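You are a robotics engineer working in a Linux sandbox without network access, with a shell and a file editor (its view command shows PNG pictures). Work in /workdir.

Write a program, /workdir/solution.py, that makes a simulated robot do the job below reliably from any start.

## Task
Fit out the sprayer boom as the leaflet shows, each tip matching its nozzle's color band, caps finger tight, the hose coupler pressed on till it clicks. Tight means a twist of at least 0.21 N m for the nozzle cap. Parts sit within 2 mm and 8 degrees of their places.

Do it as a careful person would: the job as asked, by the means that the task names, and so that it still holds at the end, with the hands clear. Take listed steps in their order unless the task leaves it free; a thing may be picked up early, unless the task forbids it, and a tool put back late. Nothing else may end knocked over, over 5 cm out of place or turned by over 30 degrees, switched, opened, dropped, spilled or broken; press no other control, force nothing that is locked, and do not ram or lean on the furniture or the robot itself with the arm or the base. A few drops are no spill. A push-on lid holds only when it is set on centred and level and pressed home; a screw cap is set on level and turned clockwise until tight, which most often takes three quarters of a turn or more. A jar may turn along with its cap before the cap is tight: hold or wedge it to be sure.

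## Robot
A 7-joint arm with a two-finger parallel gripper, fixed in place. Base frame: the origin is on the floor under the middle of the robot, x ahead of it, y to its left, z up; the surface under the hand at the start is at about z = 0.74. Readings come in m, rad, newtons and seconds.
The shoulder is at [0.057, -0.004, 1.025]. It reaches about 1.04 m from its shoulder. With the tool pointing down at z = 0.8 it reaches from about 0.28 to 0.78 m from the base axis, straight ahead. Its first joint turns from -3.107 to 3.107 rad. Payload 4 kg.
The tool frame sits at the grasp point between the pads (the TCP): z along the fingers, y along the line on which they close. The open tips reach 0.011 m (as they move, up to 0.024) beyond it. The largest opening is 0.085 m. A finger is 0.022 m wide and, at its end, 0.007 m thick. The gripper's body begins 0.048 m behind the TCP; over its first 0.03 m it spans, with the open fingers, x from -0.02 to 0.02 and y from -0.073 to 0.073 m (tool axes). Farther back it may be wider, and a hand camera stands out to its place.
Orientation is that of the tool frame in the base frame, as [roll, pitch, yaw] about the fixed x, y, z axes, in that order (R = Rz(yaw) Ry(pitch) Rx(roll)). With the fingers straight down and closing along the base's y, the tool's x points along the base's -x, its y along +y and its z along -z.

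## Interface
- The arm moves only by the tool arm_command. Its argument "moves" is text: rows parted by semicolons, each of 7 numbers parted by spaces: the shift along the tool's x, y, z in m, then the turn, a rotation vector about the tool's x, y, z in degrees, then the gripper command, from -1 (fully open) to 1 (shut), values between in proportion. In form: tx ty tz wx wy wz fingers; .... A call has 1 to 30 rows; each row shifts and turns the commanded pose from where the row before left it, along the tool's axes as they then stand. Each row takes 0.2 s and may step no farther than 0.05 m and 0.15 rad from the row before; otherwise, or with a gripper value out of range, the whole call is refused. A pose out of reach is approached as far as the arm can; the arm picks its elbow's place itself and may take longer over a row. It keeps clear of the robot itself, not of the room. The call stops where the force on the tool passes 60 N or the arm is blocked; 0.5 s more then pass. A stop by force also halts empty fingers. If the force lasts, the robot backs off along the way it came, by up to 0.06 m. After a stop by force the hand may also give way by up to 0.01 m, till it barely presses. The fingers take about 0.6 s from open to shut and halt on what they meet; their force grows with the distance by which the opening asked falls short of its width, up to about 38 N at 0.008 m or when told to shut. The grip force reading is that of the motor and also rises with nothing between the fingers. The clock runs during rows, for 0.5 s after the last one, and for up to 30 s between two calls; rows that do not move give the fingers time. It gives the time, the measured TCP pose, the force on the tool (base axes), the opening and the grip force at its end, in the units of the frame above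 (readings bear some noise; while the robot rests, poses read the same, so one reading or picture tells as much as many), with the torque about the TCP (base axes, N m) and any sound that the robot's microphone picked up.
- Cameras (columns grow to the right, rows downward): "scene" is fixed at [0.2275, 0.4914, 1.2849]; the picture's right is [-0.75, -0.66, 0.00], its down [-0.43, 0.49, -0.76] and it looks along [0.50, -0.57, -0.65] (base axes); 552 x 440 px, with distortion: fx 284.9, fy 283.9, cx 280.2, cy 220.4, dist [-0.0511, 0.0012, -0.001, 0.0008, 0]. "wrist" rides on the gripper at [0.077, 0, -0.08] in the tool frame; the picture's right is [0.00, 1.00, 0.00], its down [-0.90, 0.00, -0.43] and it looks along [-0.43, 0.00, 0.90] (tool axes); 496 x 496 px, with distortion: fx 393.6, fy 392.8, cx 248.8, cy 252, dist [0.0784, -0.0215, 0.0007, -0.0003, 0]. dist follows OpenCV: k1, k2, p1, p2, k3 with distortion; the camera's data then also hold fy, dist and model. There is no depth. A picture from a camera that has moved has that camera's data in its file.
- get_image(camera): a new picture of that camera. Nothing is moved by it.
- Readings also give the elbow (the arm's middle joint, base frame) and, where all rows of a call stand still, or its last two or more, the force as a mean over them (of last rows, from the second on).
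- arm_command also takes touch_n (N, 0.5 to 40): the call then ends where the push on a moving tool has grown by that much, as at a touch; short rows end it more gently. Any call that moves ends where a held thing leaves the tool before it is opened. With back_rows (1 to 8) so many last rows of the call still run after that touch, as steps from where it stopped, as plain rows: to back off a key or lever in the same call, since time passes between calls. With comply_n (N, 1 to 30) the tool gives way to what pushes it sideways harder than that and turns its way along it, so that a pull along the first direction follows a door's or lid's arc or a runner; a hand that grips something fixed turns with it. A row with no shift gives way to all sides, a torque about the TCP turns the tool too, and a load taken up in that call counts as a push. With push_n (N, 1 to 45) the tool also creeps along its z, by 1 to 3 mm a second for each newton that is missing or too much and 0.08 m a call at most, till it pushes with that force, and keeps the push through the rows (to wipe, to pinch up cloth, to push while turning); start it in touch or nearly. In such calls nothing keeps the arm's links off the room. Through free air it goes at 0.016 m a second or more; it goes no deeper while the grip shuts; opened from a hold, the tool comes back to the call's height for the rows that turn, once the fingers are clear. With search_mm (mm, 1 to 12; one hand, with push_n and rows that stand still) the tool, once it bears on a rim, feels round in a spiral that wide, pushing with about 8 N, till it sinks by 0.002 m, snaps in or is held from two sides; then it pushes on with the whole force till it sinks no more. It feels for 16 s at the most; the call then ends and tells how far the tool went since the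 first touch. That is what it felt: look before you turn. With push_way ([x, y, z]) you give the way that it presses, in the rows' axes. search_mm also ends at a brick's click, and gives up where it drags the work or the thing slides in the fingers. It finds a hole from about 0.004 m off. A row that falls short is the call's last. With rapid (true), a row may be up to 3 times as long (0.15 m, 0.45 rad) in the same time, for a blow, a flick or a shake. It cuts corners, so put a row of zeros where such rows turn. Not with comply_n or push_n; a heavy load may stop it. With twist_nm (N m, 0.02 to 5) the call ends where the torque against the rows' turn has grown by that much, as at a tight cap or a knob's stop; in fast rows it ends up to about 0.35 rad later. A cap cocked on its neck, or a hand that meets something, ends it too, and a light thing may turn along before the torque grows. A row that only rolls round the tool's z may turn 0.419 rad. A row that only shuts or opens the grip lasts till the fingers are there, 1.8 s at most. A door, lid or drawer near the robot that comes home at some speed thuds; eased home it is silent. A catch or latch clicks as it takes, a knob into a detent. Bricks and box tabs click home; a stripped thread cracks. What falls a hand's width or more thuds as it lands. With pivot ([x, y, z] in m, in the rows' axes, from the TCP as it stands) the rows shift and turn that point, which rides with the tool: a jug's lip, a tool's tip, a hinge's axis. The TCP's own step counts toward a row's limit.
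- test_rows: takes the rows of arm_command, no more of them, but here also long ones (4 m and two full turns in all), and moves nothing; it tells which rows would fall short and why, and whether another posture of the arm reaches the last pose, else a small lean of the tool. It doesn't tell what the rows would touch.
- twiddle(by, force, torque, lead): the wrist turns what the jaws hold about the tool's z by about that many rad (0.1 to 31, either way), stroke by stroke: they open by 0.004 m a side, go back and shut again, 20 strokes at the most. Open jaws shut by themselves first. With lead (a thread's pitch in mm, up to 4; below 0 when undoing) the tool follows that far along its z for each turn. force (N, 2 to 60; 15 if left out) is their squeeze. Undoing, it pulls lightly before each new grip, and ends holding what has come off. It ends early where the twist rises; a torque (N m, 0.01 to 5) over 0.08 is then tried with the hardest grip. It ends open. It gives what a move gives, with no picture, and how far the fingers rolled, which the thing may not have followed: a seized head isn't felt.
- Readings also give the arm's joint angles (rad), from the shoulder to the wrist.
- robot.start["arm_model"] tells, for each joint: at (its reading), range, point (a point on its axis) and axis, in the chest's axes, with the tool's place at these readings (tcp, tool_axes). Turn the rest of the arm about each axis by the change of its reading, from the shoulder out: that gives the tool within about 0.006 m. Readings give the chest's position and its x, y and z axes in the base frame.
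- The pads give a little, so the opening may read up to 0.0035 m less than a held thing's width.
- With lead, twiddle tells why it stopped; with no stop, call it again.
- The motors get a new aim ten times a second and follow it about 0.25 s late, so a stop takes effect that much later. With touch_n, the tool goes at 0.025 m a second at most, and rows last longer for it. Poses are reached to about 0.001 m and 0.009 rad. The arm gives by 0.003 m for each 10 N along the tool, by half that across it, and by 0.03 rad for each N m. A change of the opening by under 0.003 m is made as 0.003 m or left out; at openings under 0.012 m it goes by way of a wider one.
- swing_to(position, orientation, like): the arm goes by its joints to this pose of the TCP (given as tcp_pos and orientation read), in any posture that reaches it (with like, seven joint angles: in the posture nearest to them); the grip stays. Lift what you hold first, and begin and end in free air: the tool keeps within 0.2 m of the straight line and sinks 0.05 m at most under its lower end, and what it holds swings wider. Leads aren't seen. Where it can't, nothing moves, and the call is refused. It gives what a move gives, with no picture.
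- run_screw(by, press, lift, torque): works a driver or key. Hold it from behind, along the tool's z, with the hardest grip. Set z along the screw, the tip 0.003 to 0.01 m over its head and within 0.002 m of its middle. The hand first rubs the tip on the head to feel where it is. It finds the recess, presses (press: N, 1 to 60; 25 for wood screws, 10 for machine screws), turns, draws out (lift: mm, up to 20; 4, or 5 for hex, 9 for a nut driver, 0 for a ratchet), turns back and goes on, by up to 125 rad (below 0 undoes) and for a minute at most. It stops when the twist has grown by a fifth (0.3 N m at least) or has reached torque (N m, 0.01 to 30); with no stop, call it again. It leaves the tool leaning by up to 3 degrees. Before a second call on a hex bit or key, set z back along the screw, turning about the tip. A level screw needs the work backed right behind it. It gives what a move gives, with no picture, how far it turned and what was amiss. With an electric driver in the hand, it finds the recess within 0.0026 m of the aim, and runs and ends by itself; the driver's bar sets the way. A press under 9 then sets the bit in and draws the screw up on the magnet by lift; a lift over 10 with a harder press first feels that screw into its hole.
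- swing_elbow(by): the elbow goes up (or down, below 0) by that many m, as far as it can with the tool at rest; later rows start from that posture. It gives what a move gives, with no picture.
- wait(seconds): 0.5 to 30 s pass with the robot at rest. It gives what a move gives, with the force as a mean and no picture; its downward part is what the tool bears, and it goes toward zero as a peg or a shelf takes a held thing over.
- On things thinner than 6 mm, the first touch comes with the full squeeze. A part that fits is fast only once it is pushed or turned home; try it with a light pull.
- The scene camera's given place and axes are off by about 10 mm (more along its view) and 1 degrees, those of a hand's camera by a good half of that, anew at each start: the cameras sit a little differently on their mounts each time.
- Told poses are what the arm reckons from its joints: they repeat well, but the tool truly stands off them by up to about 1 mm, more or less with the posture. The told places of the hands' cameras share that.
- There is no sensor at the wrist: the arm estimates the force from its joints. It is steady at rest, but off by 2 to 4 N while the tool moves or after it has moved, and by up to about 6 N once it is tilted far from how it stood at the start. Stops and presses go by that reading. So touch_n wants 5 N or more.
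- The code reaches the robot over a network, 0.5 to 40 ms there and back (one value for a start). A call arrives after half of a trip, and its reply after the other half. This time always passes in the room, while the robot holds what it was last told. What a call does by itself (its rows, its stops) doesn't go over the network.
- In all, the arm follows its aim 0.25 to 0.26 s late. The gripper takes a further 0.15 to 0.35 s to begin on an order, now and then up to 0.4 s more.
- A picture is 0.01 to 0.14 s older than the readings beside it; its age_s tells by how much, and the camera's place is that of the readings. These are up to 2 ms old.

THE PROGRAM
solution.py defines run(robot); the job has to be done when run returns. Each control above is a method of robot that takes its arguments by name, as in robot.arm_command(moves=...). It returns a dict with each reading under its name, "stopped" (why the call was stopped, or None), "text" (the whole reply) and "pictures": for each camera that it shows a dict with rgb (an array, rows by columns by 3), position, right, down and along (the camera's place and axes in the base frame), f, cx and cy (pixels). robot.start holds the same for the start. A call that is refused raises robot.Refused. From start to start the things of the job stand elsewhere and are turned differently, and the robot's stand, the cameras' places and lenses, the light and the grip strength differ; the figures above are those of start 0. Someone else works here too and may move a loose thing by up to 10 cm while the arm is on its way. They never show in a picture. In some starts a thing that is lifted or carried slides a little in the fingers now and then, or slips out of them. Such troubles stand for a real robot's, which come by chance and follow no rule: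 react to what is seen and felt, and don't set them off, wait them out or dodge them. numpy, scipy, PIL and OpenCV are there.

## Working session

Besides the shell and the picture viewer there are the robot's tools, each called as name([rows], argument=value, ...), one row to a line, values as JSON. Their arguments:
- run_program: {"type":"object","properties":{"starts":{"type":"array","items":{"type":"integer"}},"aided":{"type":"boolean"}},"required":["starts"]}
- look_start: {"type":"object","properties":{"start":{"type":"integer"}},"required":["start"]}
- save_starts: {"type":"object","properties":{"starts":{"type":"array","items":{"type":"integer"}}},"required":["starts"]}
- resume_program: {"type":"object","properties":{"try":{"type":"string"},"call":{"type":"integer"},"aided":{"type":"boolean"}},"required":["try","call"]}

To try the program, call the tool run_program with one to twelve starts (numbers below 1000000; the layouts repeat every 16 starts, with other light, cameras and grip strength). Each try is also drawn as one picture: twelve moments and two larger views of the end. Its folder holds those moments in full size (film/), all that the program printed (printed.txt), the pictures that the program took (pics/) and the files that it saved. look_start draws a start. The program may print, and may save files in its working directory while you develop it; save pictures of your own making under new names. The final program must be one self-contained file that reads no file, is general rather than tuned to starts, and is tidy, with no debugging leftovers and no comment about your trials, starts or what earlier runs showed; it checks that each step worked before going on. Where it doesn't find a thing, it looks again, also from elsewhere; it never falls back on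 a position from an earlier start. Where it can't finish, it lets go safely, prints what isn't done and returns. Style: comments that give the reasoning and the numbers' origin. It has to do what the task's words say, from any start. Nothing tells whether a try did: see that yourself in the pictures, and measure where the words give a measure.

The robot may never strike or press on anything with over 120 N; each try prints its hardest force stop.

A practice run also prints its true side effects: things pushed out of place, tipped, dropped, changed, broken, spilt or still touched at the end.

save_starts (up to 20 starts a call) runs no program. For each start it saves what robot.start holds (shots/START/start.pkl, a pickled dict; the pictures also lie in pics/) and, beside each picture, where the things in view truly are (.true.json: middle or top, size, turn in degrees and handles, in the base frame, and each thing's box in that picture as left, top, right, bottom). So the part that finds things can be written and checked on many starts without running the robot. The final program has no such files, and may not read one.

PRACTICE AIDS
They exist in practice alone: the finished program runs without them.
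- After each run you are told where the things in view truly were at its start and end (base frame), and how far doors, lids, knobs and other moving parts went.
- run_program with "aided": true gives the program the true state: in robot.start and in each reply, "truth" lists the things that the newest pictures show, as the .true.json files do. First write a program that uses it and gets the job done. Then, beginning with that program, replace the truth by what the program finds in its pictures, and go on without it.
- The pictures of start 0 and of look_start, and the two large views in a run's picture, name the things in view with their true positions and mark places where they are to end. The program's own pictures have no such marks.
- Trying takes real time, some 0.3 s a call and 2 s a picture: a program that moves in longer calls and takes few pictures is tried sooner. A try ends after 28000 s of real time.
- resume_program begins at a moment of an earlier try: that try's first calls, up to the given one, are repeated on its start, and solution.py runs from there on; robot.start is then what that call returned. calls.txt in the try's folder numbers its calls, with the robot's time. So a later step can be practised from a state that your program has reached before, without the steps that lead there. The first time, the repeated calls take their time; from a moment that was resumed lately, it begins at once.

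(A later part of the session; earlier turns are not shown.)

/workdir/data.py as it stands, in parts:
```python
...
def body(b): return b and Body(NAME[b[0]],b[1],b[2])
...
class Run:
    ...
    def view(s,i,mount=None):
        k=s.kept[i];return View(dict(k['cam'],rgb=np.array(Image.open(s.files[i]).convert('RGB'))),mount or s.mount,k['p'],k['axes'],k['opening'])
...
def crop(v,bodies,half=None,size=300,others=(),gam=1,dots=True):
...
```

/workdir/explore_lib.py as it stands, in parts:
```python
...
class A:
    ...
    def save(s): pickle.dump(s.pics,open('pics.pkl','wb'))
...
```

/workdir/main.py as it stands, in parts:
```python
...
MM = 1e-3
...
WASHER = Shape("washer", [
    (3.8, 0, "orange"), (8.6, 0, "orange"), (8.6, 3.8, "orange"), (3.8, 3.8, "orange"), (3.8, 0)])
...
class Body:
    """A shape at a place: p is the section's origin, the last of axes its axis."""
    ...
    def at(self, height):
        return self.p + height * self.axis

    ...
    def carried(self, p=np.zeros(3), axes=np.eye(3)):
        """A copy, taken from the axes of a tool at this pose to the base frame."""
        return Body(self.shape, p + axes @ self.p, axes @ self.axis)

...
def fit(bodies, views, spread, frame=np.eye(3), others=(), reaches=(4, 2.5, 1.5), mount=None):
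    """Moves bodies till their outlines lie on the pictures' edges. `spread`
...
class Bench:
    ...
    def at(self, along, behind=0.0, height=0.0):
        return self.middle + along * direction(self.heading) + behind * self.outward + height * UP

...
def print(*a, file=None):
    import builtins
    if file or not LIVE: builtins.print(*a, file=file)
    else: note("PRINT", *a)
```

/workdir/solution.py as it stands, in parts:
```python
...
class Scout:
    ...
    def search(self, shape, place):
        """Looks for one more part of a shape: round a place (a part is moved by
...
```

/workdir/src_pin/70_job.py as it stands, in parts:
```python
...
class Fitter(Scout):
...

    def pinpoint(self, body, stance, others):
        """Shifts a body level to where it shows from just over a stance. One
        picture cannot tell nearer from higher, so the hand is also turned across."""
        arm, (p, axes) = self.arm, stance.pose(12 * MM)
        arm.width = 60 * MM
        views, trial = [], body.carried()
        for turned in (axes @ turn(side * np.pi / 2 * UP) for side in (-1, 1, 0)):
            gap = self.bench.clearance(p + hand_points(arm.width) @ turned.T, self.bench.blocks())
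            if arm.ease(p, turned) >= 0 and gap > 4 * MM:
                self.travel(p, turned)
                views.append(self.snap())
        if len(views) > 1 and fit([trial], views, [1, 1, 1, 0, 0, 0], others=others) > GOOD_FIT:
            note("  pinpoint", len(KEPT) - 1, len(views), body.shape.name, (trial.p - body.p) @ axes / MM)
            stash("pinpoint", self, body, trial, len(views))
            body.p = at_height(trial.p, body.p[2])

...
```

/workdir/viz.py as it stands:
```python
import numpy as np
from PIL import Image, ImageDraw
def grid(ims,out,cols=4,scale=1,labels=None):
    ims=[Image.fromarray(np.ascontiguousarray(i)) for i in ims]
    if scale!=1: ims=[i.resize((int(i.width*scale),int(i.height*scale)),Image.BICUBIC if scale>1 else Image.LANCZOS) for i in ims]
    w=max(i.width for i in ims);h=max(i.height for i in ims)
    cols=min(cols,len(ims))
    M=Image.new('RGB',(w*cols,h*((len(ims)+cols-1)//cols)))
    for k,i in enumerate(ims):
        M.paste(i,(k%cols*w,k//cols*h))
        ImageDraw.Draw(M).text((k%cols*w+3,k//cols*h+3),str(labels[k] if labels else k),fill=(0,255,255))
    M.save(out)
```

```bash
cd /workdir && for f in exp_w5.py exp_w6.py exp_w7.py exp_w8.py exp_w9.py; do echo "#### $f"; cut -c1-220 $f; done; cat nz.sh
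```

```text
#### exp_w5.py

def run(robot):
    F = Fitter(robot); F.survey(); arm, B = F.arm, F.bench; F.planner = P = Planner(arm, B, F.mount)
    rng = np.random.default_rng()
    def truth(p):
        T = [t for t in robot.get_image(camera="wrist")["truth"] if apart(np.array(t["centre"]), p) < 0.03]
        return [next((t for t in T if n in t["name"]), None) for n in ("washer", "strainer")]
    for colour in ("yellow", "blue", "red"):
        seat = B.nozzles[colour]
        try:
            step = Step(CAP, seat); step.stance = F.fetch(step); F.set_on(step); F.let_go(step.stance.opening)
            high = Body(seat.shape, seat.at(8 * MM))
            step = Step(STRAINER, high); step.tries = 9; step.stance = F.fetch(step); step.stance.lift = 1.5 * MM; F.set_on(step); F.let_go(step.stance.opening)
            B.fitted.append(Body(CAP, seat.at(-2 * MM)))
            part = B.parts(WASHER)[0]; g = Grip(part, 0, 0); F.take(cheapest(P.stances(g, part)))
            p, A = g.pose(Body(WASHER, seat.at(10 * MM)), arm.azimuth(seat.p))
            F.travel(p + 30 * MM * UP, A); last = truth(seat.p); up = 0; note("SERIES", last)
            for n in range(30):
                h = rng.choice([1, 2, 3, 6, 12]) if n else 0
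                T = turn(h * DEG * direction(rng.uniform(0, 7))) @ A
                arm.move(p + 8 * MM * UP, A); arm.move(p + ((7.5 if n else 3) + up) * MM * UP + (A - T) @ g.point, T); o = arm.opening
                arm.set_opening(26 * MM); F.grip = None; heard = arm.reading.get("heard")
                w, s = truth(seat.p)
                d = [int((a["yaw"] - b["yaw"] + 180) % 360 - 180) if a and b else None for a, b in zip((w, s), last)]; last = w, s or last[1]
                note("DROP", h, round(o / MM, 1), d, w and (np.round((w["centre"] - seat.p) / MM).astype(int).tolist(), w["tilt"]), s and (s["centre"][2], s["tilt"]), heard)
                if not w or w["tilt"] > 8 or w["centre"][2] < seat.p[2] + 10.5 * MM: break
                up = 1.4
                arm.move(p + flat(w["centre"] - seat.p) + up * MM * UP, A); arm.set_opening(13.5 * MM)
                if not arm.holds(): note("NOHOLD"); break
        except Trouble as e: note("TROUBLE", e)
        F.let_go(0.045)
    F.travel(at_height(arm.shoulder + 0.4 * direction(arm.azimuth(arm.p)), 1.1), hand_axes(arm.azimuth(arm.p)))
#### exp_w6.py

def run(robot):
    F = Fitter(robot); F.survey(); arm, B = F.arm, F.bench; F.planner = P = Planner(arm, B, F.mount)
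    rng = np.random.default_rng()
    def truth(p):
        T = [t for t in robot.get_image(camera="wrist")["truth"] if apart(np.array(t["centre"]), p) < 0.03]
        return [next((t for t in T if n in t["name"]), None) for n in ("washer", "strainer")]
    def report(tag, a, b, p):
        d = [int((y["yaw"] - x["yaw"] + 180) % 360 - 180) if x and y else None for x, y in zip(a, b)]; w = b[0]
        note(tag, d, w and (np.round((w["centre"] - p) / MM).astype(int).tolist(), w["tilt"]), b[1] and b[1]["centre"][2], a[0] and a[0]["tilt"])
    for colour in COLOURS:
        seat = B.nozzles[colour]
        for shape in (STRAINER, WASHER):
            step = Step(shape, seat)
            for _ in range(2):
                try:
                    others = []
                    if shape is WASHER:
                        part = B.parts(WASHER)[0]; g = Grip(part, 0, 0); F.take(cheapest(P.stances(g, part)))
                        st = P.put_away(g); F.travel(*st.pose(6 * MM)); a = truth(st.body.p); F.let_go(st.opening); b = truth(st.body.p)
                        report("TAB", a, b, st.body.p)
                        if not b[0]: break
                        others = B.parts(WASHER); B.loose = [x for x in B.loose if x.shape is not WASHER] + [st.body]
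                    try: step.stance = F.fetch(step)
                    finally: B.loose += others
                    F.set_on(step)
                    if shape is WASHER:
                        a = [next((t for t in KEPT[-1]["truth"] if n in t["name"] and apart(np.array(t["centre"]), seat.p) < .03), None) for n in ("washer", "strainer")]
                    F.let_go(step.stance.opening)
                    if shape is WASHER: report(f"NOZ {round(step.stance.grip.pitch / DEG)}", a, truth(seat.p), seat.p)
                    break
                except Trouble as e:
                    note("TROUBLE", e); F.free_hand(step); F.lost.clear()
                    if not B.parts(shape): break
    F.travel(at_height(arm.shoulder + 0.3 * direction(0.9), 1.15), hand_axes(0.9))
#### exp_w7.py

def run(robot):
    F = Fitter(robot); F.survey(); arm, B = F.arm, F.bench; F.planner = P = Planner(arm, B, F.mount)
    rng = np.random.default_rng()
    def last(p):
        T = [t for t in KEPT[-1]["truth"] if apart(np.array(t["centre"]), p) < 0.03]
        return [next((t for t in T if n in t["name"]), None) for n in ("washer", "strainer")]
    def report(tag, a, b, p):
        d = [int((y["yaw"] - x["yaw"] + 180) % 360 - 180) if x and y else None for x, y in zip(a, b)]; w = b[0]
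        note("NOZ", tag, d, w and (np.round((w["centre"] - p) / MM).astype(int).tolist(), w["tilt"]), b[1] and b[1]["centre"][2], a[0] and a[0]["tilt"], len(KEPT) - 1)
    settle = arm.settle
    for colour, k in zip(COLOURS, rng.permutation(3)):
        seat = B.nozzles[colour]; v = VARIANTS[k % len(VARIANTS)]
        HOLDS[WASHER] = (17.5, 1.9, v.get("depth", 2.5))
        for shape in (STRAINER, WASHER):
            step = Step(shape, seat)
            for _ in range(2):
                try:
                    arm.settle = settle
                    step.stance = F.fetch(step)
                    if shape is WASHER:
                        step.stance.lift += v.get("up", 0) * MM
                        off = v.get("off", 0) * MM * direction(step.stance.heading)
                        arm.settle = lambda p, *more: settle(p + off, *more)
                    F.set_on(step)
                    if shape is WASHER:
                        F.snap(); a = last(seat.p); stash("release", F, seat, step.stance.body, off, v["name"])
                    rise = F.rise; p0 = arm.p
                    F.rise = lambda: (note("  drift", (arm.p - p0) / MM), rise())[1]
                    F.let_go(step.stance.opening); F.rise = rise
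                    if shape is WASHER: F.snap(); report(v["name"] + f" z{a[0] and a[0]['centre'][2]} o{KEPT[-2]['opening'] / MM:.1f}", a, last(seat.p), seat.p)
                    break
                except Trouble as e:
                    note("TROUBLE", e); F.free_hand(step); F.lost.clear()
                    if not B.parts(shape): break
    F.travel(at_height(arm.shoulder + 0.4 * direction(-1.58), 1.1), hand_axes(-1.58))
VARIANTS = [dict(name="tight")]
#### exp_w8.py

def run(robot):
    F = Fitter(robot); F.survey(); arm, B = F.arm, F.bench; F.planner = P = Planner(arm, B, F.mount)
    rng = np.random.default_rng()
    def last(p):
        T = [t for t in KEPT[-1]["truth"] if apart(np.array(t["centre"]), p) < 0.03]
        return [next((t for t in T if n in t["name"]), None) for n in ("washer", "strainer")]
    def report(tag, a, b, p):
        d = [int((y["yaw"] - x["yaw"] + 180) % 360 - 180) if x and y else None for x, y in zip(a, b)]; w = b[0]
        note("NOZ", tag, d, w and (np.round((w["centre"] - p) / MM).astype(int).tolist(), w["tilt"]), b[1] and b[1]["centre"][2], a[0] and a[0]["tilt"], len(KEPT) - 1)
    parts, pin = B.parts, F.pinpoint
    for colour in COLOURS:
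        seat = B.nozzles[colour]
        for shape in (STRAINER, WASHER):
            step = Step(shape, seat)
            for _ in range(2):
                try:
                    B.parts = parts
                    if shape is WASHER:
                        low = lambda s: [b for b in parts(s) if b.p[2] < B.table + 3 * MM]
                        if not low(shape):
                            goal = Body(shape, seat.at(0))
                            F.pinpoint = lambda *a: None
                            F.set_aside(cheapest(P.detour(b, goal, seat) for b in parts(shape)))
                        F.pinpoint = pin
                        B.parts = low
                    step.stance = F.fetch(step)
                    F.set_on(step)
                    if shape is WASHER:
                        F.snap(); a = last(seat.p); stash("release", F, seat, step.stance.body, np.zeros(3), "soft")
                    rise = F.rise; p0 = arm.p
                    F.rise = lambda: (note("  drift", (arm.p - p0) / MM), rise())[1]
                    F.let_go(step.stance.opening); F.rise = rise
                    if shape is WASHER: F.snap(); report(f"soft z{a[0] and a[0]['centre'][2]} o{KEPT[-2]['opening'] / MM:.1f}", a, last(seat.p), seat.p)
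                    break
                except Trouble as e:
                    B.parts = parts
                    note("TROUBLE", e); F.free_hand(step); F.lost.clear()
                    if not B.parts(shape): break
    F.travel(at_height(arm.shoulder + 0.4 * direction(-1.58), 1.1), hand_axes(-1.58))
#### exp_w9.py

def run(robot):
    F = Fitter(robot); F.survey(); arm, B = F.arm, F.bench; F.planner = P = Planner(arm, B, F.mount)
    rng = np.random.default_rng()
    def truth(p):
        T = [t for t in robot.get_image(camera="wrist")["truth"] if "washer" in t["name"] and apart(np.array(t["centre"]), p) < 0.04]
        return T[0] if T else None
    seat = B.nozzles["red"]
    F.set_aside(cheapest(P.detour(b, Body(WASHER, seat.p), seat) for b in B.parts(WASHER)))
    part = B.loose[-1]; g = Grip(part, 0, 0); h = arm.azimuth(part.p)
    for n in range(27):
        press, asked = [(a, b) for a in (0.7, 0, -1.5) for b in (13.5, 11.5, 9)][n % 9]
        arm.width = 25 * MM
        p, A = g.pose(part, h + rng.uniform(-0.3, 0.3)); arm.move(p + 15 * MM * UP, A)
        w = truth(part.p)
        if not w or w["tilt"] % 180 > 10: note("LOST", w); break
        part.p = at_height(np.array(w["centre"]), part.p[2]); p, A = g.pose(part, heading_and_lean(A)[0])
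        arm.settle(p + 2 * MM * UP, A, g.point)
        arm.move(arm.aim_p - 3.5 * MM * UP, step=2 * MM); z0 = arm.p[2]; f0 = arm.force[2]
        arm.move(at_height(arm.aim_p, z0 + press * MM))
        arm.set_opening(asked * MM); s1 = bool(arm.reading["stopped"])
        out = [press, asked, round((z0 - p[2]) / MM, 1), round(f0, 1), round((arm.p[2] - z0) / MM, 1), int(s1), round(arm.opening / MM, 1), arm.reading["finger_force"]]
        ok = arm.move(arm.aim_p + 15 * MM * UP, step=12 * MM) and arm.follow([(arm.aim_p + d * MM * direction(h), A) for d in (20, -20, 20, -20, 0, 0, 0, 0, 0, 0)])
        w = truth(part.p); tip = arm.p + arm.axes @ g.point
        note("PICK", *out, int(ok), round(arm.opening / MM, 1), arm.reading["finger_force"], round((w["centre"][2] - tip[2]) / MM, 1) if w else 99, w["tilt"] if w else 99)
        arm.move(at_height(arm.aim_p, z0 + 0.5 * MM), step=5 * MM); arm.set_opening(25 * MM)
    F.rise()
    F.travel(at_height(arm.shoulder + 0.4 * direction(-2.5 if h > -0.6 else 1.5), 1.1), hand_axes(-2.5 if h > -0.6 else 1.5))
for d in runs/$1*; do echo -n "${d##*start}: "; grep -E "^NOZ|^TROUBLE|^PRINT (Giv|The)" $d/log.txt | sed -E 's/^NOZ tilt([0-9]+|None) .* \[(-?[0-9]+|None), [^]]*\] (\(\[.*\], ([0-9]+)\)|None) ([0-9.]+|None).*/(\1 k\2 t\4 \5)/; s/ 0.806//; s/^TROUBLE (the )?/!/; s/a move ended early.*left the tool.*/left/; s/PRINT The boom.*/DONE/' | cut -c1-70 | tr '\n' ' '; echo; done
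```

```bash
cd /workdir && grep -vE "settle|find .* 0\.[0-4][0-9][0-9] (None|\[)|turns" runs/066_start1013/log.txt | awk '/^the washer on the red/{f=1} f' | head -32 | cut -c1-230; for d in runs/061_* runs/066_* runs/060_*; do awk -v d=${d:5} '/^the washer/{w=1;p=$0;sub(/.*pitch /,"",p);split(p,a," ");s=a[1]} /^the [^w]|^the washer/{if(o)print o; o=""} /^the [^w]/{w=0} w&&/opening/{op=$2" "$3} w&&/  set /{o=d" p"s" "op" "$0} w&&/TROUBLE/{o=o" <<"$2$3$4$5}' $d/log.txt; done | grep "<<" | cut -c1-150
```

```text
the washer on the red nozzle cost 0.800 pitch -5 off 0.000 [0.567  0.2149 0.7664] 0.044 0.423 lift 1.270 slope 90
  relocate 24 washer 0.873 [-0.271  -0.3879  0.    ]
  opening 17.000 23.300 [-0.0147  0.2021  0.2884]
  held 0.947 [-0.3953 -0.0844  0.    ]
  relocate 25 red nozzle 0.722 [ 0.1416 -0.076   0.    ]
  set True [-0.0145 -0.0468  0.401 ] [ 0.1 -0.2  3.3]
  sits 26 1 0.105 [-0.165   0.9151  0.    ]
  sits 29 3 0.088 [-0.6437 -0.047   0.    ]
TROUBLE nudged
  sits 32 3 0.193 [ 0.2482 -0.5807  0.    ]
  fish 3.000
TROUBLE the washer stood askew
  STOP stopped in row 11: the force on the tool changed by as much as was asked; the commanded pose now lies on the row's line, as far along as the tool got  stopped in row 11: the force on the tool changed by as much as was asked
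PRINT Trying again, since the washer stood askew.
find washer [ 0.5698 -0.1111  0.7454] 1.000 [-0.3071  0.9517 -0.0074]
find washer [ 0.571  -0.1094  0.7454] 0.992 [ 0.3037 -0.9527  0.0089]
 detour -57.500 0.000 0.103 1.030 [ 0.5099 -0.1501  0.743 ] [0.366  0.2113 0.9063]
  relocate 39 washer 1.000 [-0.3695  1.2211  0.    ]
  opening 11.800 26.900 [-0.1158 -0.2182 -0.2643]
  STOP stopped in row 2: the force on the tool passed its limit at 60 N (the readings are from after the stop); the commanded pose is now the measured one  stops so far: 1, the hardest at 60 N stopped in row 2: the force on the to
find washer [ 0.5096 -0.1507  0.7454] 0.901 [0. 0. 1.]
find washer [ 0.5122 -0.1498  0.7454] 0.939 [0. 0. 1.]
the washer on the red nozzle cost 1.144 pitch 0 off 0.005 [ 0.511  -0.1508  0.7394] 0.233 0.667 lift 0.800 slope 90
  relocate 46 washer 1.000 [-0.4042  0.31    0.    ]
  opening 12.600 25.400 [0.0648 0.0942 0.9913]
  held 0.974 [-0.5653  0.0447 -0.    ]
  relocate 47 red nozzle 0.788 [0.3733 0.0246 0.    ]
  set True [-0.0213  0.1628  0.4301] [-1.4  1.3  1.1]
  sits 48 1 0.727 [0.0721 0.0809 0.    ]
the red tip on the red nozzle cost 0.333 pitch -5 off 0.000 [ 0.5252 -0.247   0.7394] 0.000 0.000 lift 0.000 slope 90
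  relocate 49 red tip 1.000 [-1.0377  0.1124  0.    ]
  opening 11.800 24.000 [-0.1648  0.0942 -0.3213]
061_start1001 p0 17.200 11.700   set True [ 0.178  -0.0626  0.4086] [-0.4  0.3  0.8] <<nudged <<thewasherisnot <<thewasherlieswhere <<thewasherlieswhe
061_start1003 p-20 17.000 15.000   set True [ 0.0471 -0.0106  0.4423] [-0.9 -1.1  3. ] <<nudged <<thewasherisnot
061_start1007 p0 17.300 14.800   set True [-0.0225 -0.0461  0.9652] [ 1.6 -0.1  3.4] <<nudged
066_start1012 p-10 17.700 18.100   set True [-0.0695 -0.0477  0.9217] [ 1.7 -1.3 -0.5] <<nudged <<thewasherisnot
066_start1013 p-5 17.000 23.300   set True [-0.0145 -0.0468  0.401 ] [ 0.1 -0.2  3.3] <<nudged <<thewasherstoodaskew
066_start1013 p0 17.000 23.800   set True [0.0443 0.1548 0.5129] [ 0.  -1.4  1.9] <<nudged <<thewasherisnot
066_start1015 p0 17.300 18.800   set False [ 0.5399 -0.2149  5.2335] [ 0.23 -1.11 -0.61] <<thewasherdidnot
066_start1018 p0 17.100 11.100   set True [-0.0722  0.1408  0.6169] [ 0.3 -0.4  0.7] <<nudged <<thewasherisnot
066_start1022 p0 17.200 12.200   set True [-0.0791 -0.0602  0.9159] [ 0.2 -0.2 -1.7] <<nudged <<thewasherisnot
066_start1023 p-10 17.600 16.300   set True [-0.0666  0.0154  0.5551] [-1.4  0.  -0.4] <<nudged
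060_start704 p0 17.300 12.100   set False [-0.133  -0.1598  1.455 ] [1.2 0.7 0.2] <<thewasherdidnot
060_start704 p0 12.700 16.300   set True [-0.0978  0.0074  0.4883] [-0.4  0.3  1. ] <<nudged <<thewasherisnot
```

```bash
cd /workdir && python - <<'E'
import os,re,collections
R=collections.defaultdict(list)
for n in sorted(os.listdir('runs')):
    f=f'runs/{n}/log.txt'
    if not os.path.exists(f): continue
    pin='def pinpoint' in open(f'runs/{n}/solution.py').read()
    for l in open(f):
        m=re.match(r'(NOZ|TAB|DROP) ?(\S*)(.*?)\[(-?\d+|None), (-?\d+|None)\] (None|\(\[(.*?)\], (\d+)\))',l)
        if m:
            tag=m[1]+' '+re.sub(r'[-\d]+$','',m[2]) if m[1]!='DROP' else 'DROP'+('0' if m[2]=='0' else 'n')
            o=re.search(r' o(\d+)',m[3]);tag+=' '+('soft' if o and int(o[1])<16 else 'rigid' if o else '')
            k=None if m[4]=='None' else abs(int(m[4]))
            bad=m[6]=='None' or 8<int(m[8])<172 or (m[1]=='NOZ' and int(m[7].split(',')[2]) not in(-3,-4,-5))
            R[n[:3],pin,tag].append('X' if bad else k)
for k,v in R.items(): print(*k,len(v),'X',v.count('X'),sorted([x for x in v if x not in('X',None) and x>3]))
E
sed -n '/def pinpoint/,/def [a-oq-z]/p' src_pin/70_job.py
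```

```text
045 False DROPn  175 X 0 []
047 False TAB   36 X 1 [4, 4, 4, 4, 4, 4, 6]
047 False NOZ   27 X 3 [6, 42]
049 False NOZ up  12 X 3 [4, 4, 5, 5, 7, 27]
049 False NOZ off  23 X 5 [4, 6, 9, 10, 11, 62]
050 False NOZ d. rigid 21 X 3 [6, 75]
050 False NOZ d-. rigid 5 X 0 []
050 False NOZ d. soft 1 X 0 []
051 False NOZ back rigid 35 X 9 [4, 4, 4, 4, 4, 5, 5, 13, 28]
052 True NOZ tight rigid 32 X 6 [4, 4, 4, 4, 4, 6, 34, 69]
052 True NOZ tight soft 1 X 0 []
053 False DROP0  9 X 0 []
053 False DROPn  111 X 0 [4, 4, 5]
055 True NOZ soft soft 25 X 1 [4, 5, 5]
057 False NOZ tiltNone soft 7 X 7 []
057 False NOZ tilt soft 32 X 1 [5, 6, 6, 8]
060 False NOZ tilt rigid 33 X 1 [4, 4, 5, 13]
060 False NOZ tilt soft 2 X 1 [5]
    def pinpoint(self, body, stance, others):
        """Shifts a body level to where it shows from just over a stance. One
        picture cannot tell nearer from higher, so the hand is also turned across."""
        arm, (p, axes) = self.arm, stance.pose(12 * MM)
        arm.width = 60 * MM
        views, trial = [], body.carried()
        for turned in (axes @ turn(side * np.pi / 2 * UP) for side in (-1, 1, 0)):
            gap = self.bench.clearance(p + hand_points(arm.width) @ turned.T, self.bench.blocks())
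            if arm.ease(p, turned) >= 0 and gap > 4 * MM:
                self.travel(p, turned)
                views.append(self.snap())
        if len(views) > 1 and fit([trial], views, [1, 1, 1, 0, 0, 0], others=others) > GOOD_FIT:
            note("  pinpoint", len(KEPT) - 1, len(views), body.shape.name, (trial.p - body.p) @ axes / MM)
            stash("pinpoint", self, body, trial, len(views))
            body.p = at_height(trial.p, body.p[2])

    def take(self, stance):
```

```bash
cd /workdir && for f in exp_w11.py exp_w12.py; do echo "#### $f"; cut -c1-200 $f; done; for d in runs/05[5789]_* runs/06[0126]_*; do awk -v d=${d:5} '/^the |detour/{w=($0~/washer/)||($0~/detour/); k=substr($0,1,9)} /  opening 1[2-4]/{op=$0; soft=1} /  opening (1[015-9]|[2-9])/{soft=0} w&&soft&&/  held/{print d, "ok"; soft=0} w&&soft&&/STOP.*left the tool/{match($0,/row [0-9]+/); r=substr($0,RSTART,RLENGTH); match($0,/\[[^]]*\]/); print d,"LEFT",k,op,r,substr($0,RSTART,RLENGTH); soft=0}' $d/log.txt; done | awk '/ok/{n[substr($1,1,3)]++} /LEFT/{print} END{for(k in n)print k,n[k]}'; cat runs/058*/log.txt runs/059*/log.txt | grep -E "^[A-Z]{4,} " | grep -v PRINT | head -30 | cut -c1-170
```

```text
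#### exp_w11.py

def run(robot):
    F = Fitter(robot); F.survey(); arm, B = F.arm, F.bench; F.planner = P = Planner(arm, B, F.mount)
    rng = np.random.default_rng()
    def truth(p, r=0.04):
        T = [t for t in robot.get_image(camera="wrist")["truth"] if "washer" in t["name"] and apart(np.array(t["centre"]), p) < r and (r < 0.1 or t["centre"][2] < 0.744)]
        return T[0] if T else None
    seat = B.nozzles["red"]; part = None
    V = [(a, b) for a in (8.5, 11.5, 13) for b in (35, 12)]
    for n in range(30):
        try:
            asked, speed = V[n % 6]
            if part is None:
                pegs = [b for b in B.parts(WASHER) if B.on_peg(b)]
                if not pegs: break
                F.set_aside(cheapest(P.detour(b, Body(WASHER, seat.p), seat) for b in pegs)); part = B.loose[-1]
            g = Grip(part, 0, 0); S = [s for s in P.stances(g, part) if s and s.cost < 1.2]
            if not S: part = None; continue
            so = arm.set_opening
            arm.set_opening = lambda w: so(max(w, (11.5 if asked == 11.5 else 8.5) * MM))
            s = S[rng.integers(len(S))]
            try: F.take(s)
            finally: arm.set_opening = so
            if asked == 13: arm.set_opening(13 * MM)
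            w = truth(arm.p); tip = arm.p + arm.axes @ g.point; z0 = round((w["centre"][2] - tip[2]) / MM, 1) if w else 99; t0 = w["tilt"] if w else 99; o0 = arm.opening
            spot = P.free_spots()[0]; h = arm.azimuth(spot) + rng.uniform(-1, 1); A = hand_axes(h)
            p, _ = g.pose(Body(WASHER, spot), h)
            legs = [(at_height(arm.aim_p, 0.9), arm.aim_axes), (at_height(p, 0.9) + 0.1 * direction(B.heading), hand_axes(h + 0.7)), (at_height(p, 0.9), A), (p + 0.03 * UP, A)]
            lost = next((k for k, (q, axes) in enumerate(legs) if not arm.follow(arm.line((arm.aim_p, arm.aim_axes), (q, axes), speed * MM, 0.12 * speed / 35) + [(q, axes)])), -1)
            w = truth(arm.p); tip = arm.p + arm.axes @ g.point
            note("CARRY", asked, speed, "lost" if lost >= 0 else "ok", lost, (arm.reading["stopped"] or "")[11:18], "z", z0, round((w["centre"][2] - tip[2]) / MM, 1) if w else 99, "tilt", t0, w and w[
            if arm.holds():
                arm.move(p + 0.03 * UP, A); arm.feel_to(p + MM * UP, A); F.let_go(0.03); part = Body(WASHER, spot); B.loose.append(part); continue
        except Trouble as e: note("CARRY", asked, speed, "trouble", e)
        F.grip = None; arm.set_opening(0.07); F.rise(); B.loose = [b for b in B.loose if b is not part]
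        F.look(at_height(arm.p, B.table), 0.33, arm.azimuth(arm.p), -15 * DEG); w = truth(arm.p, 0.3); part = None
        if w: part = Body(WASHER, at_height(np.array(w["centre"]), B.table)); B.loose.append(part)
#### exp_w12.py

def run(robot):
    F = Fitter(robot); F.survey(); arm, B = F.arm, F.bench; F.planner = P = Planner(arm, B, F.mount)
    so = arm.set_opening
    for first, then in ((13.5, (8.5, 0, 13.5, 16.6, 8.5)), (8.5, (0, 17.0, 8.5, 17.3, 8.5, 17.6, 8.5)), (16.6, (13, 8.5, 0))):
        part = B.parts(WASHER)[0]; g = Grip(part, 0, 0)
        arm.set_opening = lambda w: so(first * MM)
        try: F.take(cheapest(P.stances(g, part)))
        except Trouble as e: note("SQ trouble", e, arm.opening); F.rise()
        arm.set_opening = so
        note("SQ first", first, arm.opening / MM, arm.reading["finger_force"])
        spot = P.free_spots()[0]; F.travel(*g.pose(Body(WASHER, spot + 8 * MM * UP), arm.azimuth(spot)))
        for w in then:
            so(w * MM); note("SQ", w, arm.opening / MM, arm.reading["finger_force"], bool(arm.reading["stopped"]))
        F.grip = None; F.let_go(0.03); B.loose.append(Body(WASHER, spot))
055_start623 LEFT the washe   opening 14.800 6.400 [-0.0871  0.0886 -0.0039] row 5 [0.5114 0.1639 0.9054]
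055_start633 LEFT the washe   opening 14.300 10.500 [-0.6335 -0.5766  0.191 ] row 6 [0.3905 0.1804 0.813 ]
057_start657 LEFT the washe   opening 12.500 19.500 [-0.4505  0.0968  0.1894] row 8 [ 0.1438 -0.5408  0.9064]
057_start657 LEFT the washe   opening 12.500 21.400 [-0.4165 -0.211   0.0033] row 4 [-0.1983 -0.4698  0.7943]
057_start659 LEFT the washe   opening 12.400 21.200 [-0.1609 -0.2194  0.5779] row 4 [0.5362 0.3471 0.9009]
057_start659 LEFT the washe   opening 12.800 21.200 [-0.517  -0.0287  0.5925] row 10 [0.6316 0.1731 0.9023]
057_start662 LEFT the washe   opening 12.300 21.000 [-0.0423  0.1092  0.635 ] row 5 [0.445  0.2533 0.9019]
057_start662 LEFT the washe   opening 12.800 20.500 [0.1625 0.1338 0.835 ] row 9 [0.5153 0.2157 0.9022]
057_start667 LEFT the washe   opening 12.900 21.300 [-0.2343  0.3006  0.1525] row 5 [0.5472 0.2129 0.903 ]
057_start671 LEFT the washe   opening 12.500 24.500 [ 0.2684  0.4412 -0.6713] row 14 [0.6943 0.3426 0.9057]
058_start659 LEFT  detour -   opening 14.000 10.900 [-0.323  -0.3105  0.3617] row 4 [ 0.6211 -0.0184  0.8998]
058_start662 LEFT  detour -   opening 13.600 11.100 [ 0.4273 -0.2792  0.1326] row 5 [0.5204 0.0204 0.7942]
058_start667 LEFT  detour -   opening 12.900 20.800 [ 0.0893 -0.153  -0.1728] row 4 [0.5397 0.2203 0.9006]
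058_start667 LEFT  detour -   opening 14.400 12.300 [ 0.3609  0.1177 -0.0744] row 7 [0.6192 0.0608 0.8996]
058_start667 LEFT  detour -   opening 14.400 11.900 [-0.5124  0.1182 -0.0742] row 13 [0.6199 0.0932 0.9002]
058_start667 LEFT  detour -   opening 14.000 10.100 [-0.2719  0.0832 -0.0721] row 4 [0.6206 0.062  0.9005]
058_start682 LEFT  detour -   opening 13.200 19.600 [-0.2355  0.2298 -0.2346] row 2 [0.3893 0.31   0.7643]
058_start688 LEFT  detour -   opening 13.600 12.200 [-0.1858  0.0216  0.0337] row 2 [0.3905 0.3238 0.9001]
058_start688 LEFT  detour -   opening 12.200 22.600 [0.0437 0.1029 0.134 ] row 8 [0.3909 0.273  0.9003]
058_start688 LEFT  detour -   opening 13.900 8.300 [ 0.0709 -0.1238 -0.0656] row 1 [0.39   0.3049 0.9001]
060 2
061 2
062 12
055 12
066 3
057 33
CARRY 8.500 35 ok -1  z -0.500 -1.000 tilt 0 0 12.800 12.800
CARRY 8.500 12 ok -1  z -0.400 -1.100 tilt 0 0 12.800 12.800
CARRY 11.500 35 ok -1  z -0.700 -0.800 tilt 0 0 14.000 14.000
CARRY 11.500 12 ok -1  z -0.400 -1.100 tilt 0 0 13.600 13.600
CARRY 13 35 ok -1  z -49.400 -29.400 tilt 0 0 13.200 13.200
CARRY 13 12 ok -1  z -48.500 -30.100 tilt 0 0 12.800 12.800
CARRY 8.500 35 ok -1  z -0.100 -0.700 tilt 0 0 12.800 12.800
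CARRY 8.500 12 ok -1  z -0.800 -0.700 tilt 0 0 12.400 12.400
CARRY 11.500 35 ok -1  z -0.700 -1.100 tilt 0 0 14.000 14.000
CARRY 11.500 12 ok -1  z -1.100 -0.900 tilt 0 1 14.000 14.000
CARRY 13 35 ok -1  z -48.600 -29.900 tilt 0 0 12.800 12.800
CARRY 13 12 ok -1  z -48.500 -29.800 tilt 180 180 12.800 12.800
CARRY 8.500 35 ok -1  z -1.000 -0.200 tilt 180 180 12.400 12.400
CARRY 8.500 12 ok -1  z -1.000 -0.900 tilt 180 180 12.800 12.800
CARRY 11.500 35 ok -1  z -0.300 -0.900 tilt 180 180 13.600 13.600
CARRY 11.500 12 lost 1 row 4:  z -0.200 99 tilt 180 None 14.000 10.800
CARRY 13 35 ok -1  z -49.000 99 tilt 180 None 13.200 13.200
CARRY 13 12 trouble the washer is not where it was seen
CARRY 8.500 35 ok -1  z 4.900 5.400 tilt 15 15 13.600 13.600
CARRY 8.500 12 ok -1  z 3.400 3.100 tilt 0 0 13.600 13.600
CARRY 11.500 35 trouble the washer is not where it was seen
CARRY 11.500 12 ok -1  z 3.700 4.000 tilt 0 0 14.400 14.400
CARRY 13 35 trouble the washer is not where it was seen
CARRY 8.500 35 ok -1  z -0.800 -0.700 tilt 0 0 12.300 12.300
CARRY 8.500 12 ok -1  z 0.200 0.100 tilt 0 0 12.800 12.800
CARRY 11.500 35 ok -1  z -0.600 -0.300 tilt 0 0 14.100 14.100
CARRY 11.500 12 ok -1  z -0.600 -0.800 tilt 1 1 14.100 14.100
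CARRY 13 35 ok -1  z -49.200 -30.500 tilt 0 0 13.200 13.200
CARRY 13 12 ok -1  z -48.800 99 tilt 0 None 13.200 13.200
CARRY 8.500 35 ok -1  z -0.900 0.000 tilt 1 0 12.300 12.300
```

```bash
cd /workdir; cat > t39.py <<'E'
from data import *
import re
def go(n):
    r=Run(n);L=[l for l in open(r.dir+'/log.txt') if l.startswith('NOZ')];out=[]
    for st,l in zip([s for s in r.stash if s['tag']=='release'],L):
        i=st['n']-1;v=r.view(i);seat,w=body(st['more'][0]),body(st['more'][1]);A=v.axes
        if v.opening<.016: continue
        s=seat.carried();w2=w.carried()
        q1=fit([w2],[v],[1,1,0,0,0,0]);q2=fit([s],[v],[1,1,0,0,0,0],others=[w2])
        w3=w.carried();fit([w3],[v],[2,2,2,3,3,0])
        u=r.view(i+1);e=Body(WASHER,seat.at(-6*MM));q3=fit([e],[u],[1,1,0,0,0,0],others=[seat]);s2=seat.carried();fit([s2],[u],[1,1,0,0,0,0],others=[e])
        f=lambda d:(d@A)[:2]/MM
        out.append((f"{n[-3:]} {re.search(r'tilt.*?]',l)[0]} q {q1:.2f} {q2:.2f} {q3:.2f} w{f(w2.p-w.p)} s{f(s.p-seat.p)} rel{f(w2.p-s.p)} end{f(e.p-s2.p)} dz {(w3.middle-w.middle)[2]/MM:.2f}",crop(v,[w2,s],half=22*MM,size=400,gam=.55)))
    return out
if __name__=='__main__':
    from multiprocessing import Pool
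    A=sum(Pool(2).map(go,[n for n in sorted(os.listdir('runs')) if n[:3] in sys.argv[1:]]),[])
    for a in A: print(a[0])
    ims=[a[1] for a in A[::5]][:6]
    Image.fromarray(np.vstack([np.hstack(ims[k:k+3]) for k in (0,3)])).save('v/c.png')
E
python t39.py 060
```

```text
690 tilt2 z0.832 o17.1 [3, 0] q 0.68 0.76 0.86 w[-0.   -0.08] s[-0.17 -0.  ] rel[ 0.39 -0.05] end[-0.52 -0.02] dz 0.24
690 tilt2 z0.832 o17.1 [4, 0] q 0.87 0.81 0.88 w[-0.03  0.02] s[ 0.11 -0.11] rel[-0.06 -0.14] end[-0.08 -0.21] dz 0.11
690 tilt1 z0.832 o17.1 [-3, 0] q 0.84 0.78 0.88 w[-0.13  0.08] s[-0.23 -0.02] rel[0.1 0.1] end[ 0.03 -0.08] dz -0.34
693 tilt2 z0.833 o17.2 [3, 0] q 0.74 0.80 0.79 w[-0.2  -0.04] s[-0.23  0.08] rel[0.48 0.04] end[0.08 0.36] dz 0.08
693 tilt1 z0.831 o17.2 [2, 0] q 0.79 0.86 0.90 w[-0.23  0.01] s[-0.39  0.04] rel[0.12 0.11] end[0.35 0.46] dz -0.09
693 tilt1 z0.831 o17.2 [-2, 0] q 0.79 0.90 0.93 w[-0.48 -0.01] s[-0.41  0.09] rel[-0.14 -0.23] end[ 0.51 -0.15] dz 1.20
694 tilt1 z0.832 o17.7 [-3, 0] q 0.66 0.83 0.81 w[-0.27  0.01] s[-0.07 -0.02] rel[0.01 0.21] end[-0.37  0.04] dz 0.77
694 tilt1 z0.831 o17.0 [3, 0] q 0.81 0.81 0.83 w[-0.29 -0.06] s[-0.56  0.05] rel[ 0.22 -0.19] end[0.23 0.02] dz 0.70
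694 tilt1 z0.831 o16.7 [0, 0] q 0.75 0.91 0.83 w[-0.36  0.12] s[-0.61  0.03] rel[0.17 0.07] end[ 0.38 -0.3 ] dz -0.38
695 tilt1 z0.832 o17.5 [1, 0] q 0.62 0.84 0.81 w[-0.12 -0.08] s[ 0.37 -0.04] rel[ 0.01 -0.02] end[-1.18  0.21] dz 0.60
695 tilt1 z0.832 o17.1 [3, 0] q 0.78 0.88 0.80 w[-0.03 -0.03] s[-0.16 -0.07] rel[0.12 0.08] end[ 0.56 -0.05] dz 0.13
695 tilt1 z0.831 o17.1 [-1, 0] q 0.84 0.80 0.80 w[-0.37 -0.01] s[ 0.02 -0.04] rel[-0.65 -0.04] end[-0.45 -0.23] dz 0.19
696 tilt2 z0.832 o17.2 [3, 0] q 0.62 0.84 0.85 w[-0.33 -0.2 ] s[ 0.18 -0.11] rel[-0.16 -0.09] end[-1.2   0.03] dz 2.30
696 tilt1 z0.832 o17.2 [5, 0] q 0.85 0.83 0.91 w[-0.37 -0.16] s[-0.26  0.12] rel[-0.23 -0.17] end[-0.2   0.03] dz 0.96
696 tilt1 z0.832 o17.2 [2, 0] q 0.82 0.84 0.89 w[-0.43 -0.06] s[-0.15 -0.17] rel[-0.27  0.09] end[0.21 0.14] dz -0.12
697 tilt3 z0.832 o17.2 [3, 0] q 0.85 0.84 0.73 w[-0.15 -0.02] s[-0.22 -0.06] rel[-0.04 -0.04] end[0.25 0.28] dz 0.19
697 tilt2 z0.831 o17.2 [2, 0] q 0.86 0.85 0.93 w[-1.27  0.02] s[-0.28  0.23] rel[-1.08  0.02] end[-0.15  0.12] dz -0.35
697 tilt2 z0.831 o17.2 [-1, 0] q 0.87 0.93 0.95 w[-0.11 -0.01] s[-0.08  0.14] rel[-0.3   0.12] end[ 0.12 -0.44] dz -0.11
698 tilt2 z0.831 o17.3 [3, 0] q 0.81 0.86 0.83 w[-0.22  0.08] s[-0.29 -0.34] rel[0.03 0.34] end[0.14 0.67] dz -0.69
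700 tilt2 z0.832 o17.3 [2, 0] q 0.77 0.84 0.78 w[-0.77 -0.02] s[-0.15 -0.16] rel[-0.53 -0.01] end[-1.07  0.42] dz -0.05
700 tilt2 z0.831 o17.3 [1, 0] q 0.84 0.78 0.74 w[-0.18  0.05] s[-0.34  0.02] rel[-0.04  0.03] end[0.43 0.04] dz -0.12
700 tilt2 z0.831 o17.3 [2, 0] q 0.62 0.81 0.87 w[-0.23  0.01] s[-0.36 -0.07] rel[-0.16  0.  ] end[-0.33 -0.24] dz -0.73
701 tilt2 z0.832 o17.1 [3, 0] q 0.51 0.80 0.85 w[-0.42 -0.02] s[-0.33 -0.18] rel[-0.04 -0.02] end[-0.65 -0.17] dz 0.75
701 tilt1 z0.832 o17.1 [2, 0] q 0.87 0.88 0.86 w[-0.18 -0.  ] s[0.09 0.13] rel[-0.32 -0.16] end[-0.05 -0.01] dz 0.29
701 tilt1 z0.831 o17.1 [None, -1] q 0.79 0.73 0.00 w[-0.19 -0.01] s[-0.26  0.2 ] rel[ 0.07 -0.08] end[ 0.17 -0.04] dz 0.40
702 tilt2 z0.832 o17.2 [4, 0] q 0.64 0.89 0.84 w[-0.34  0.02] s[-0.1  -0.18] rel[0.01 0.22] end[-0.17 -0.25] dz 0.24
702 tilt2 z0.832 o17.2 [2, 0] q 0.78 0.93 0.93 w[-0.64 -0.01] s[-0.26 -0.03] rel[-0.46 -0.02] end[-0.15  0.27] dz 0.31
702 tilt1 z0.832 o17.2 [-2, 0] q 0.84 0.73 0.85 w[-0.27  0.04] s[-0.26 -0.16] rel[-0.05  0.24] end[0.06 0.09] dz -0.70
703 tilt1 z0.833 o17.5 [2, 0] q 0.69 0.78 0.79 w[-0.46  0.02] s[0.02 0.  ] rel[0.12 0.12] end[-1.21  0.2 ] dz 0.75
703 tilt1 z0.832 o17.3 [13, 0] q 0.87 0.89 0.77 w[-0.45  0.01] s[-0.4   0.01] rel[-0.23  0.19] end[0.03 0.38] dz 0.68
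703 tilt1 z0.832 o16.8 [1, 0] q 0.81 0.80 0.88 w[-0.67  0.04] s[-0.36  0.06] rel[-0.38  0.02] end[-0.17 -0.64] dz 0.48
704 tilt1 z0.833 o17.3 [3, 0] q 0.79 0.74 0.76 w[-1.3  -0.11] s[-0.8  -0.42] rel[-0.44  0.44] end[-0.42  0.08] dz 1.44
704 tilt1 z0.832 o17.3 [1, 0] q 0.78 0.77 0.77 w[-0.57  0.05] s[-0.65  0.5 ] rel[-0.21 -0.25] end[ 0.15 -0.54] dz 1.01
```

View /workdir/v/c.png

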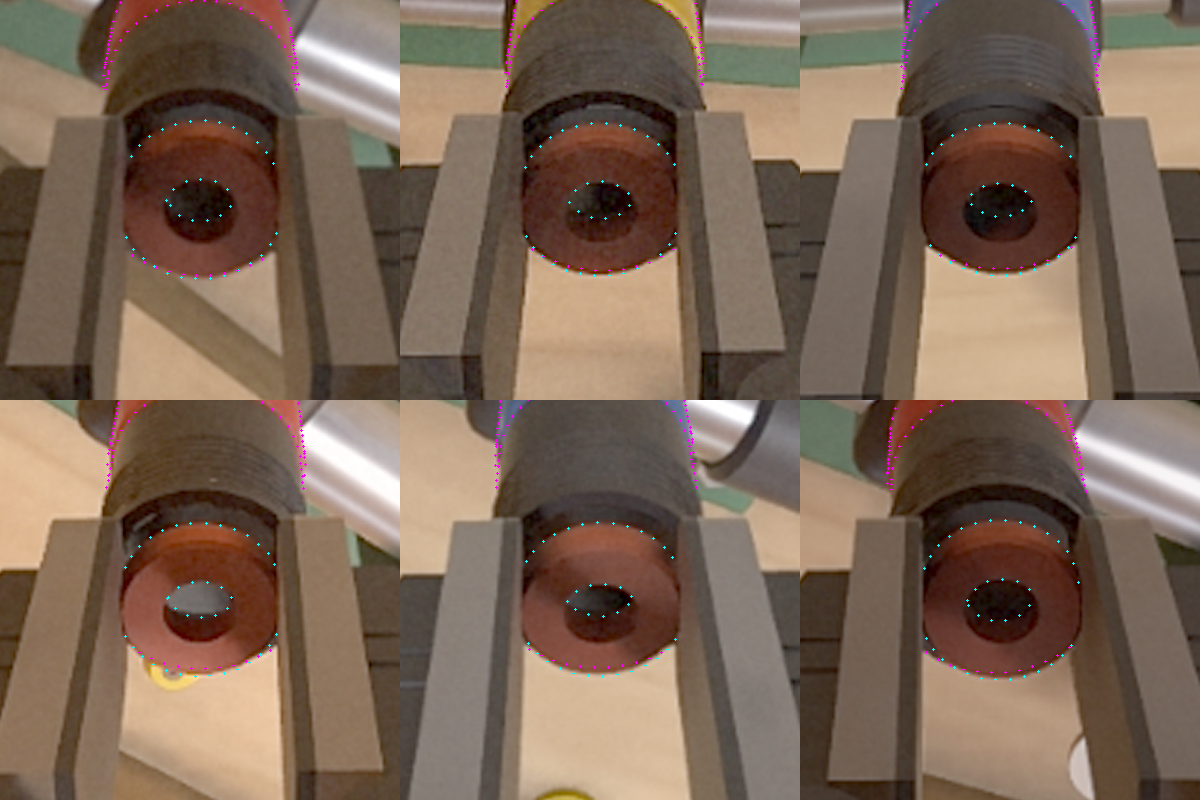

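```bash
cd /workdir && ls && wc -l src/* && cat final.sh build.sh lg.sh nz.sh
```

```text
__pycache__
ba.py
ba2.py
build.sh
cand_061.py
cand_062.py
cand_065.py
data.py
dbg.py
exp_cap.py
exp_drop.py
exp_log.py
exp_m1.py
exp_m2.py
exp_m3.py
exp_m4.py
exp_q.py
exp_r.py
exp_rel.py
exp_rows.py
exp_s.py
exp_survey.py
exp_unwind.py
exp_unwind2.py
exp_w.py
exp_w10.py
exp_w11.py
exp_w12.py
exp_w13.py
exp_w2.py
exp_w3.py
exp_w4.py
exp_w5.py
exp_w6.py
exp_w7.py
exp_w8.py
exp_w9.py
explore_lib.py
fallback_048.py
fallback_054.py
fcal.py
final.sh
geo.py
lg.sh
lying.pkl
main.py
mock.py
mock2.py
model.py
mont.py
nz.sh
par.py
pics
pics.py
runs
short.sh
shots
solution.py
src
src_old1
src_old2
src_old3
src_old4
src_pin
start0
sub.py
t1.py
t10.py
t11.py
t12.py
t13.py
t14.py
t15.py
t16.py
t17.py
t18.py
t19.py
t2.py
t20.py
t21.py
t22.py
t23.py
t24.py
t25.py
t26.py
t27.py
t28.py
t29.py
t3.py
t30.py
t31.py
t32.py
t33.py
t34.py
t35.py
t36.py
t37.py
t38.py
t39.py
t4.py
t5.py
t6.py
t7.py
t8.py
t9.py
v
viz.py
  105 src/10_base.py
  170 src/20_arm.py
  155 src/30_view.py
  141 src/35_solids.py
  128 src/37_fit.py
   33 src/40_calib.py
  320 src/50_bench.py
  266 src/60_plan.py
  186 src/65_scout.py
  393 src/70_job.py
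 1897 total
cd /workdir; cat src/[0-9]*.py | grep -vE '^\s*(note|keep|stash)\(' > solution.py
python -m py_compile solution.py && grep -nE '(^|[^_])\b(note|keep|stash)\(' solution.py; wc -l solution.py; awk 'length>120' solution.py | wc -l
cd /workdir; cat src/[0-9]*.py dbg.py > main.py; cat main.py $1 > solution.py
for d in "$@"; do echo "== $d"; grep -E "^the |^TROUBLE|^PRINT (Giv|The)|detour" runs/$d/log.txt | sed -E 's/^the ([a-z]+ )?([a-z]{3})[a-z]* on the ([a-z]).*pitch (-?[0-9]+).*/\2>\3\4/; s/^TROUBLE (the (red |blue |yellow )?[a-z]+ )?/!/; s/ detour.*/det/; s/is not where it was seen/moved/; s/Not done.*//; s/lies where it cannot be taken/NOGRIP/; s/is not between the pads/pads/; s/has slid in the fingers/slid/; s/no .* is to be seen/UNSEEN/; s/is not [io]n (its|the) .*/notin/; s/stood askew/askew/; s/did not go onto its seat/noseat/; s/met something.*/met/; s/PRINT The boom.*/DONE/' | uniq -c | sed -E 's/^ *1 //; s/^ *([0-9]+) /\1x/' | tr '\n' ' ' | cut -c1-1500; echo; done
for d in runs/$1*; do echo -n "${d##*start}: "; grep -E "^NOZ|^TROUBLE|^PRINT (Giv|The)" $d/log.txt | sed -E 's/^NOZ tilt([0-9]+|None) .* \[(-?[0-9]+|None), [^]]*\] (\(\[.*\], ([0-9]+)\)|None) ([0-9.]+|None).*/(\1 k\2 t\4 \5)/; s/ 0.806//; s/^TROUBLE (the )?/!/; s/a move ended early.*left the tool.*/left/; s/PRINT The boom.*/DONE/' | cut -c1-70 | tr '\n' ' '; echo; done
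```

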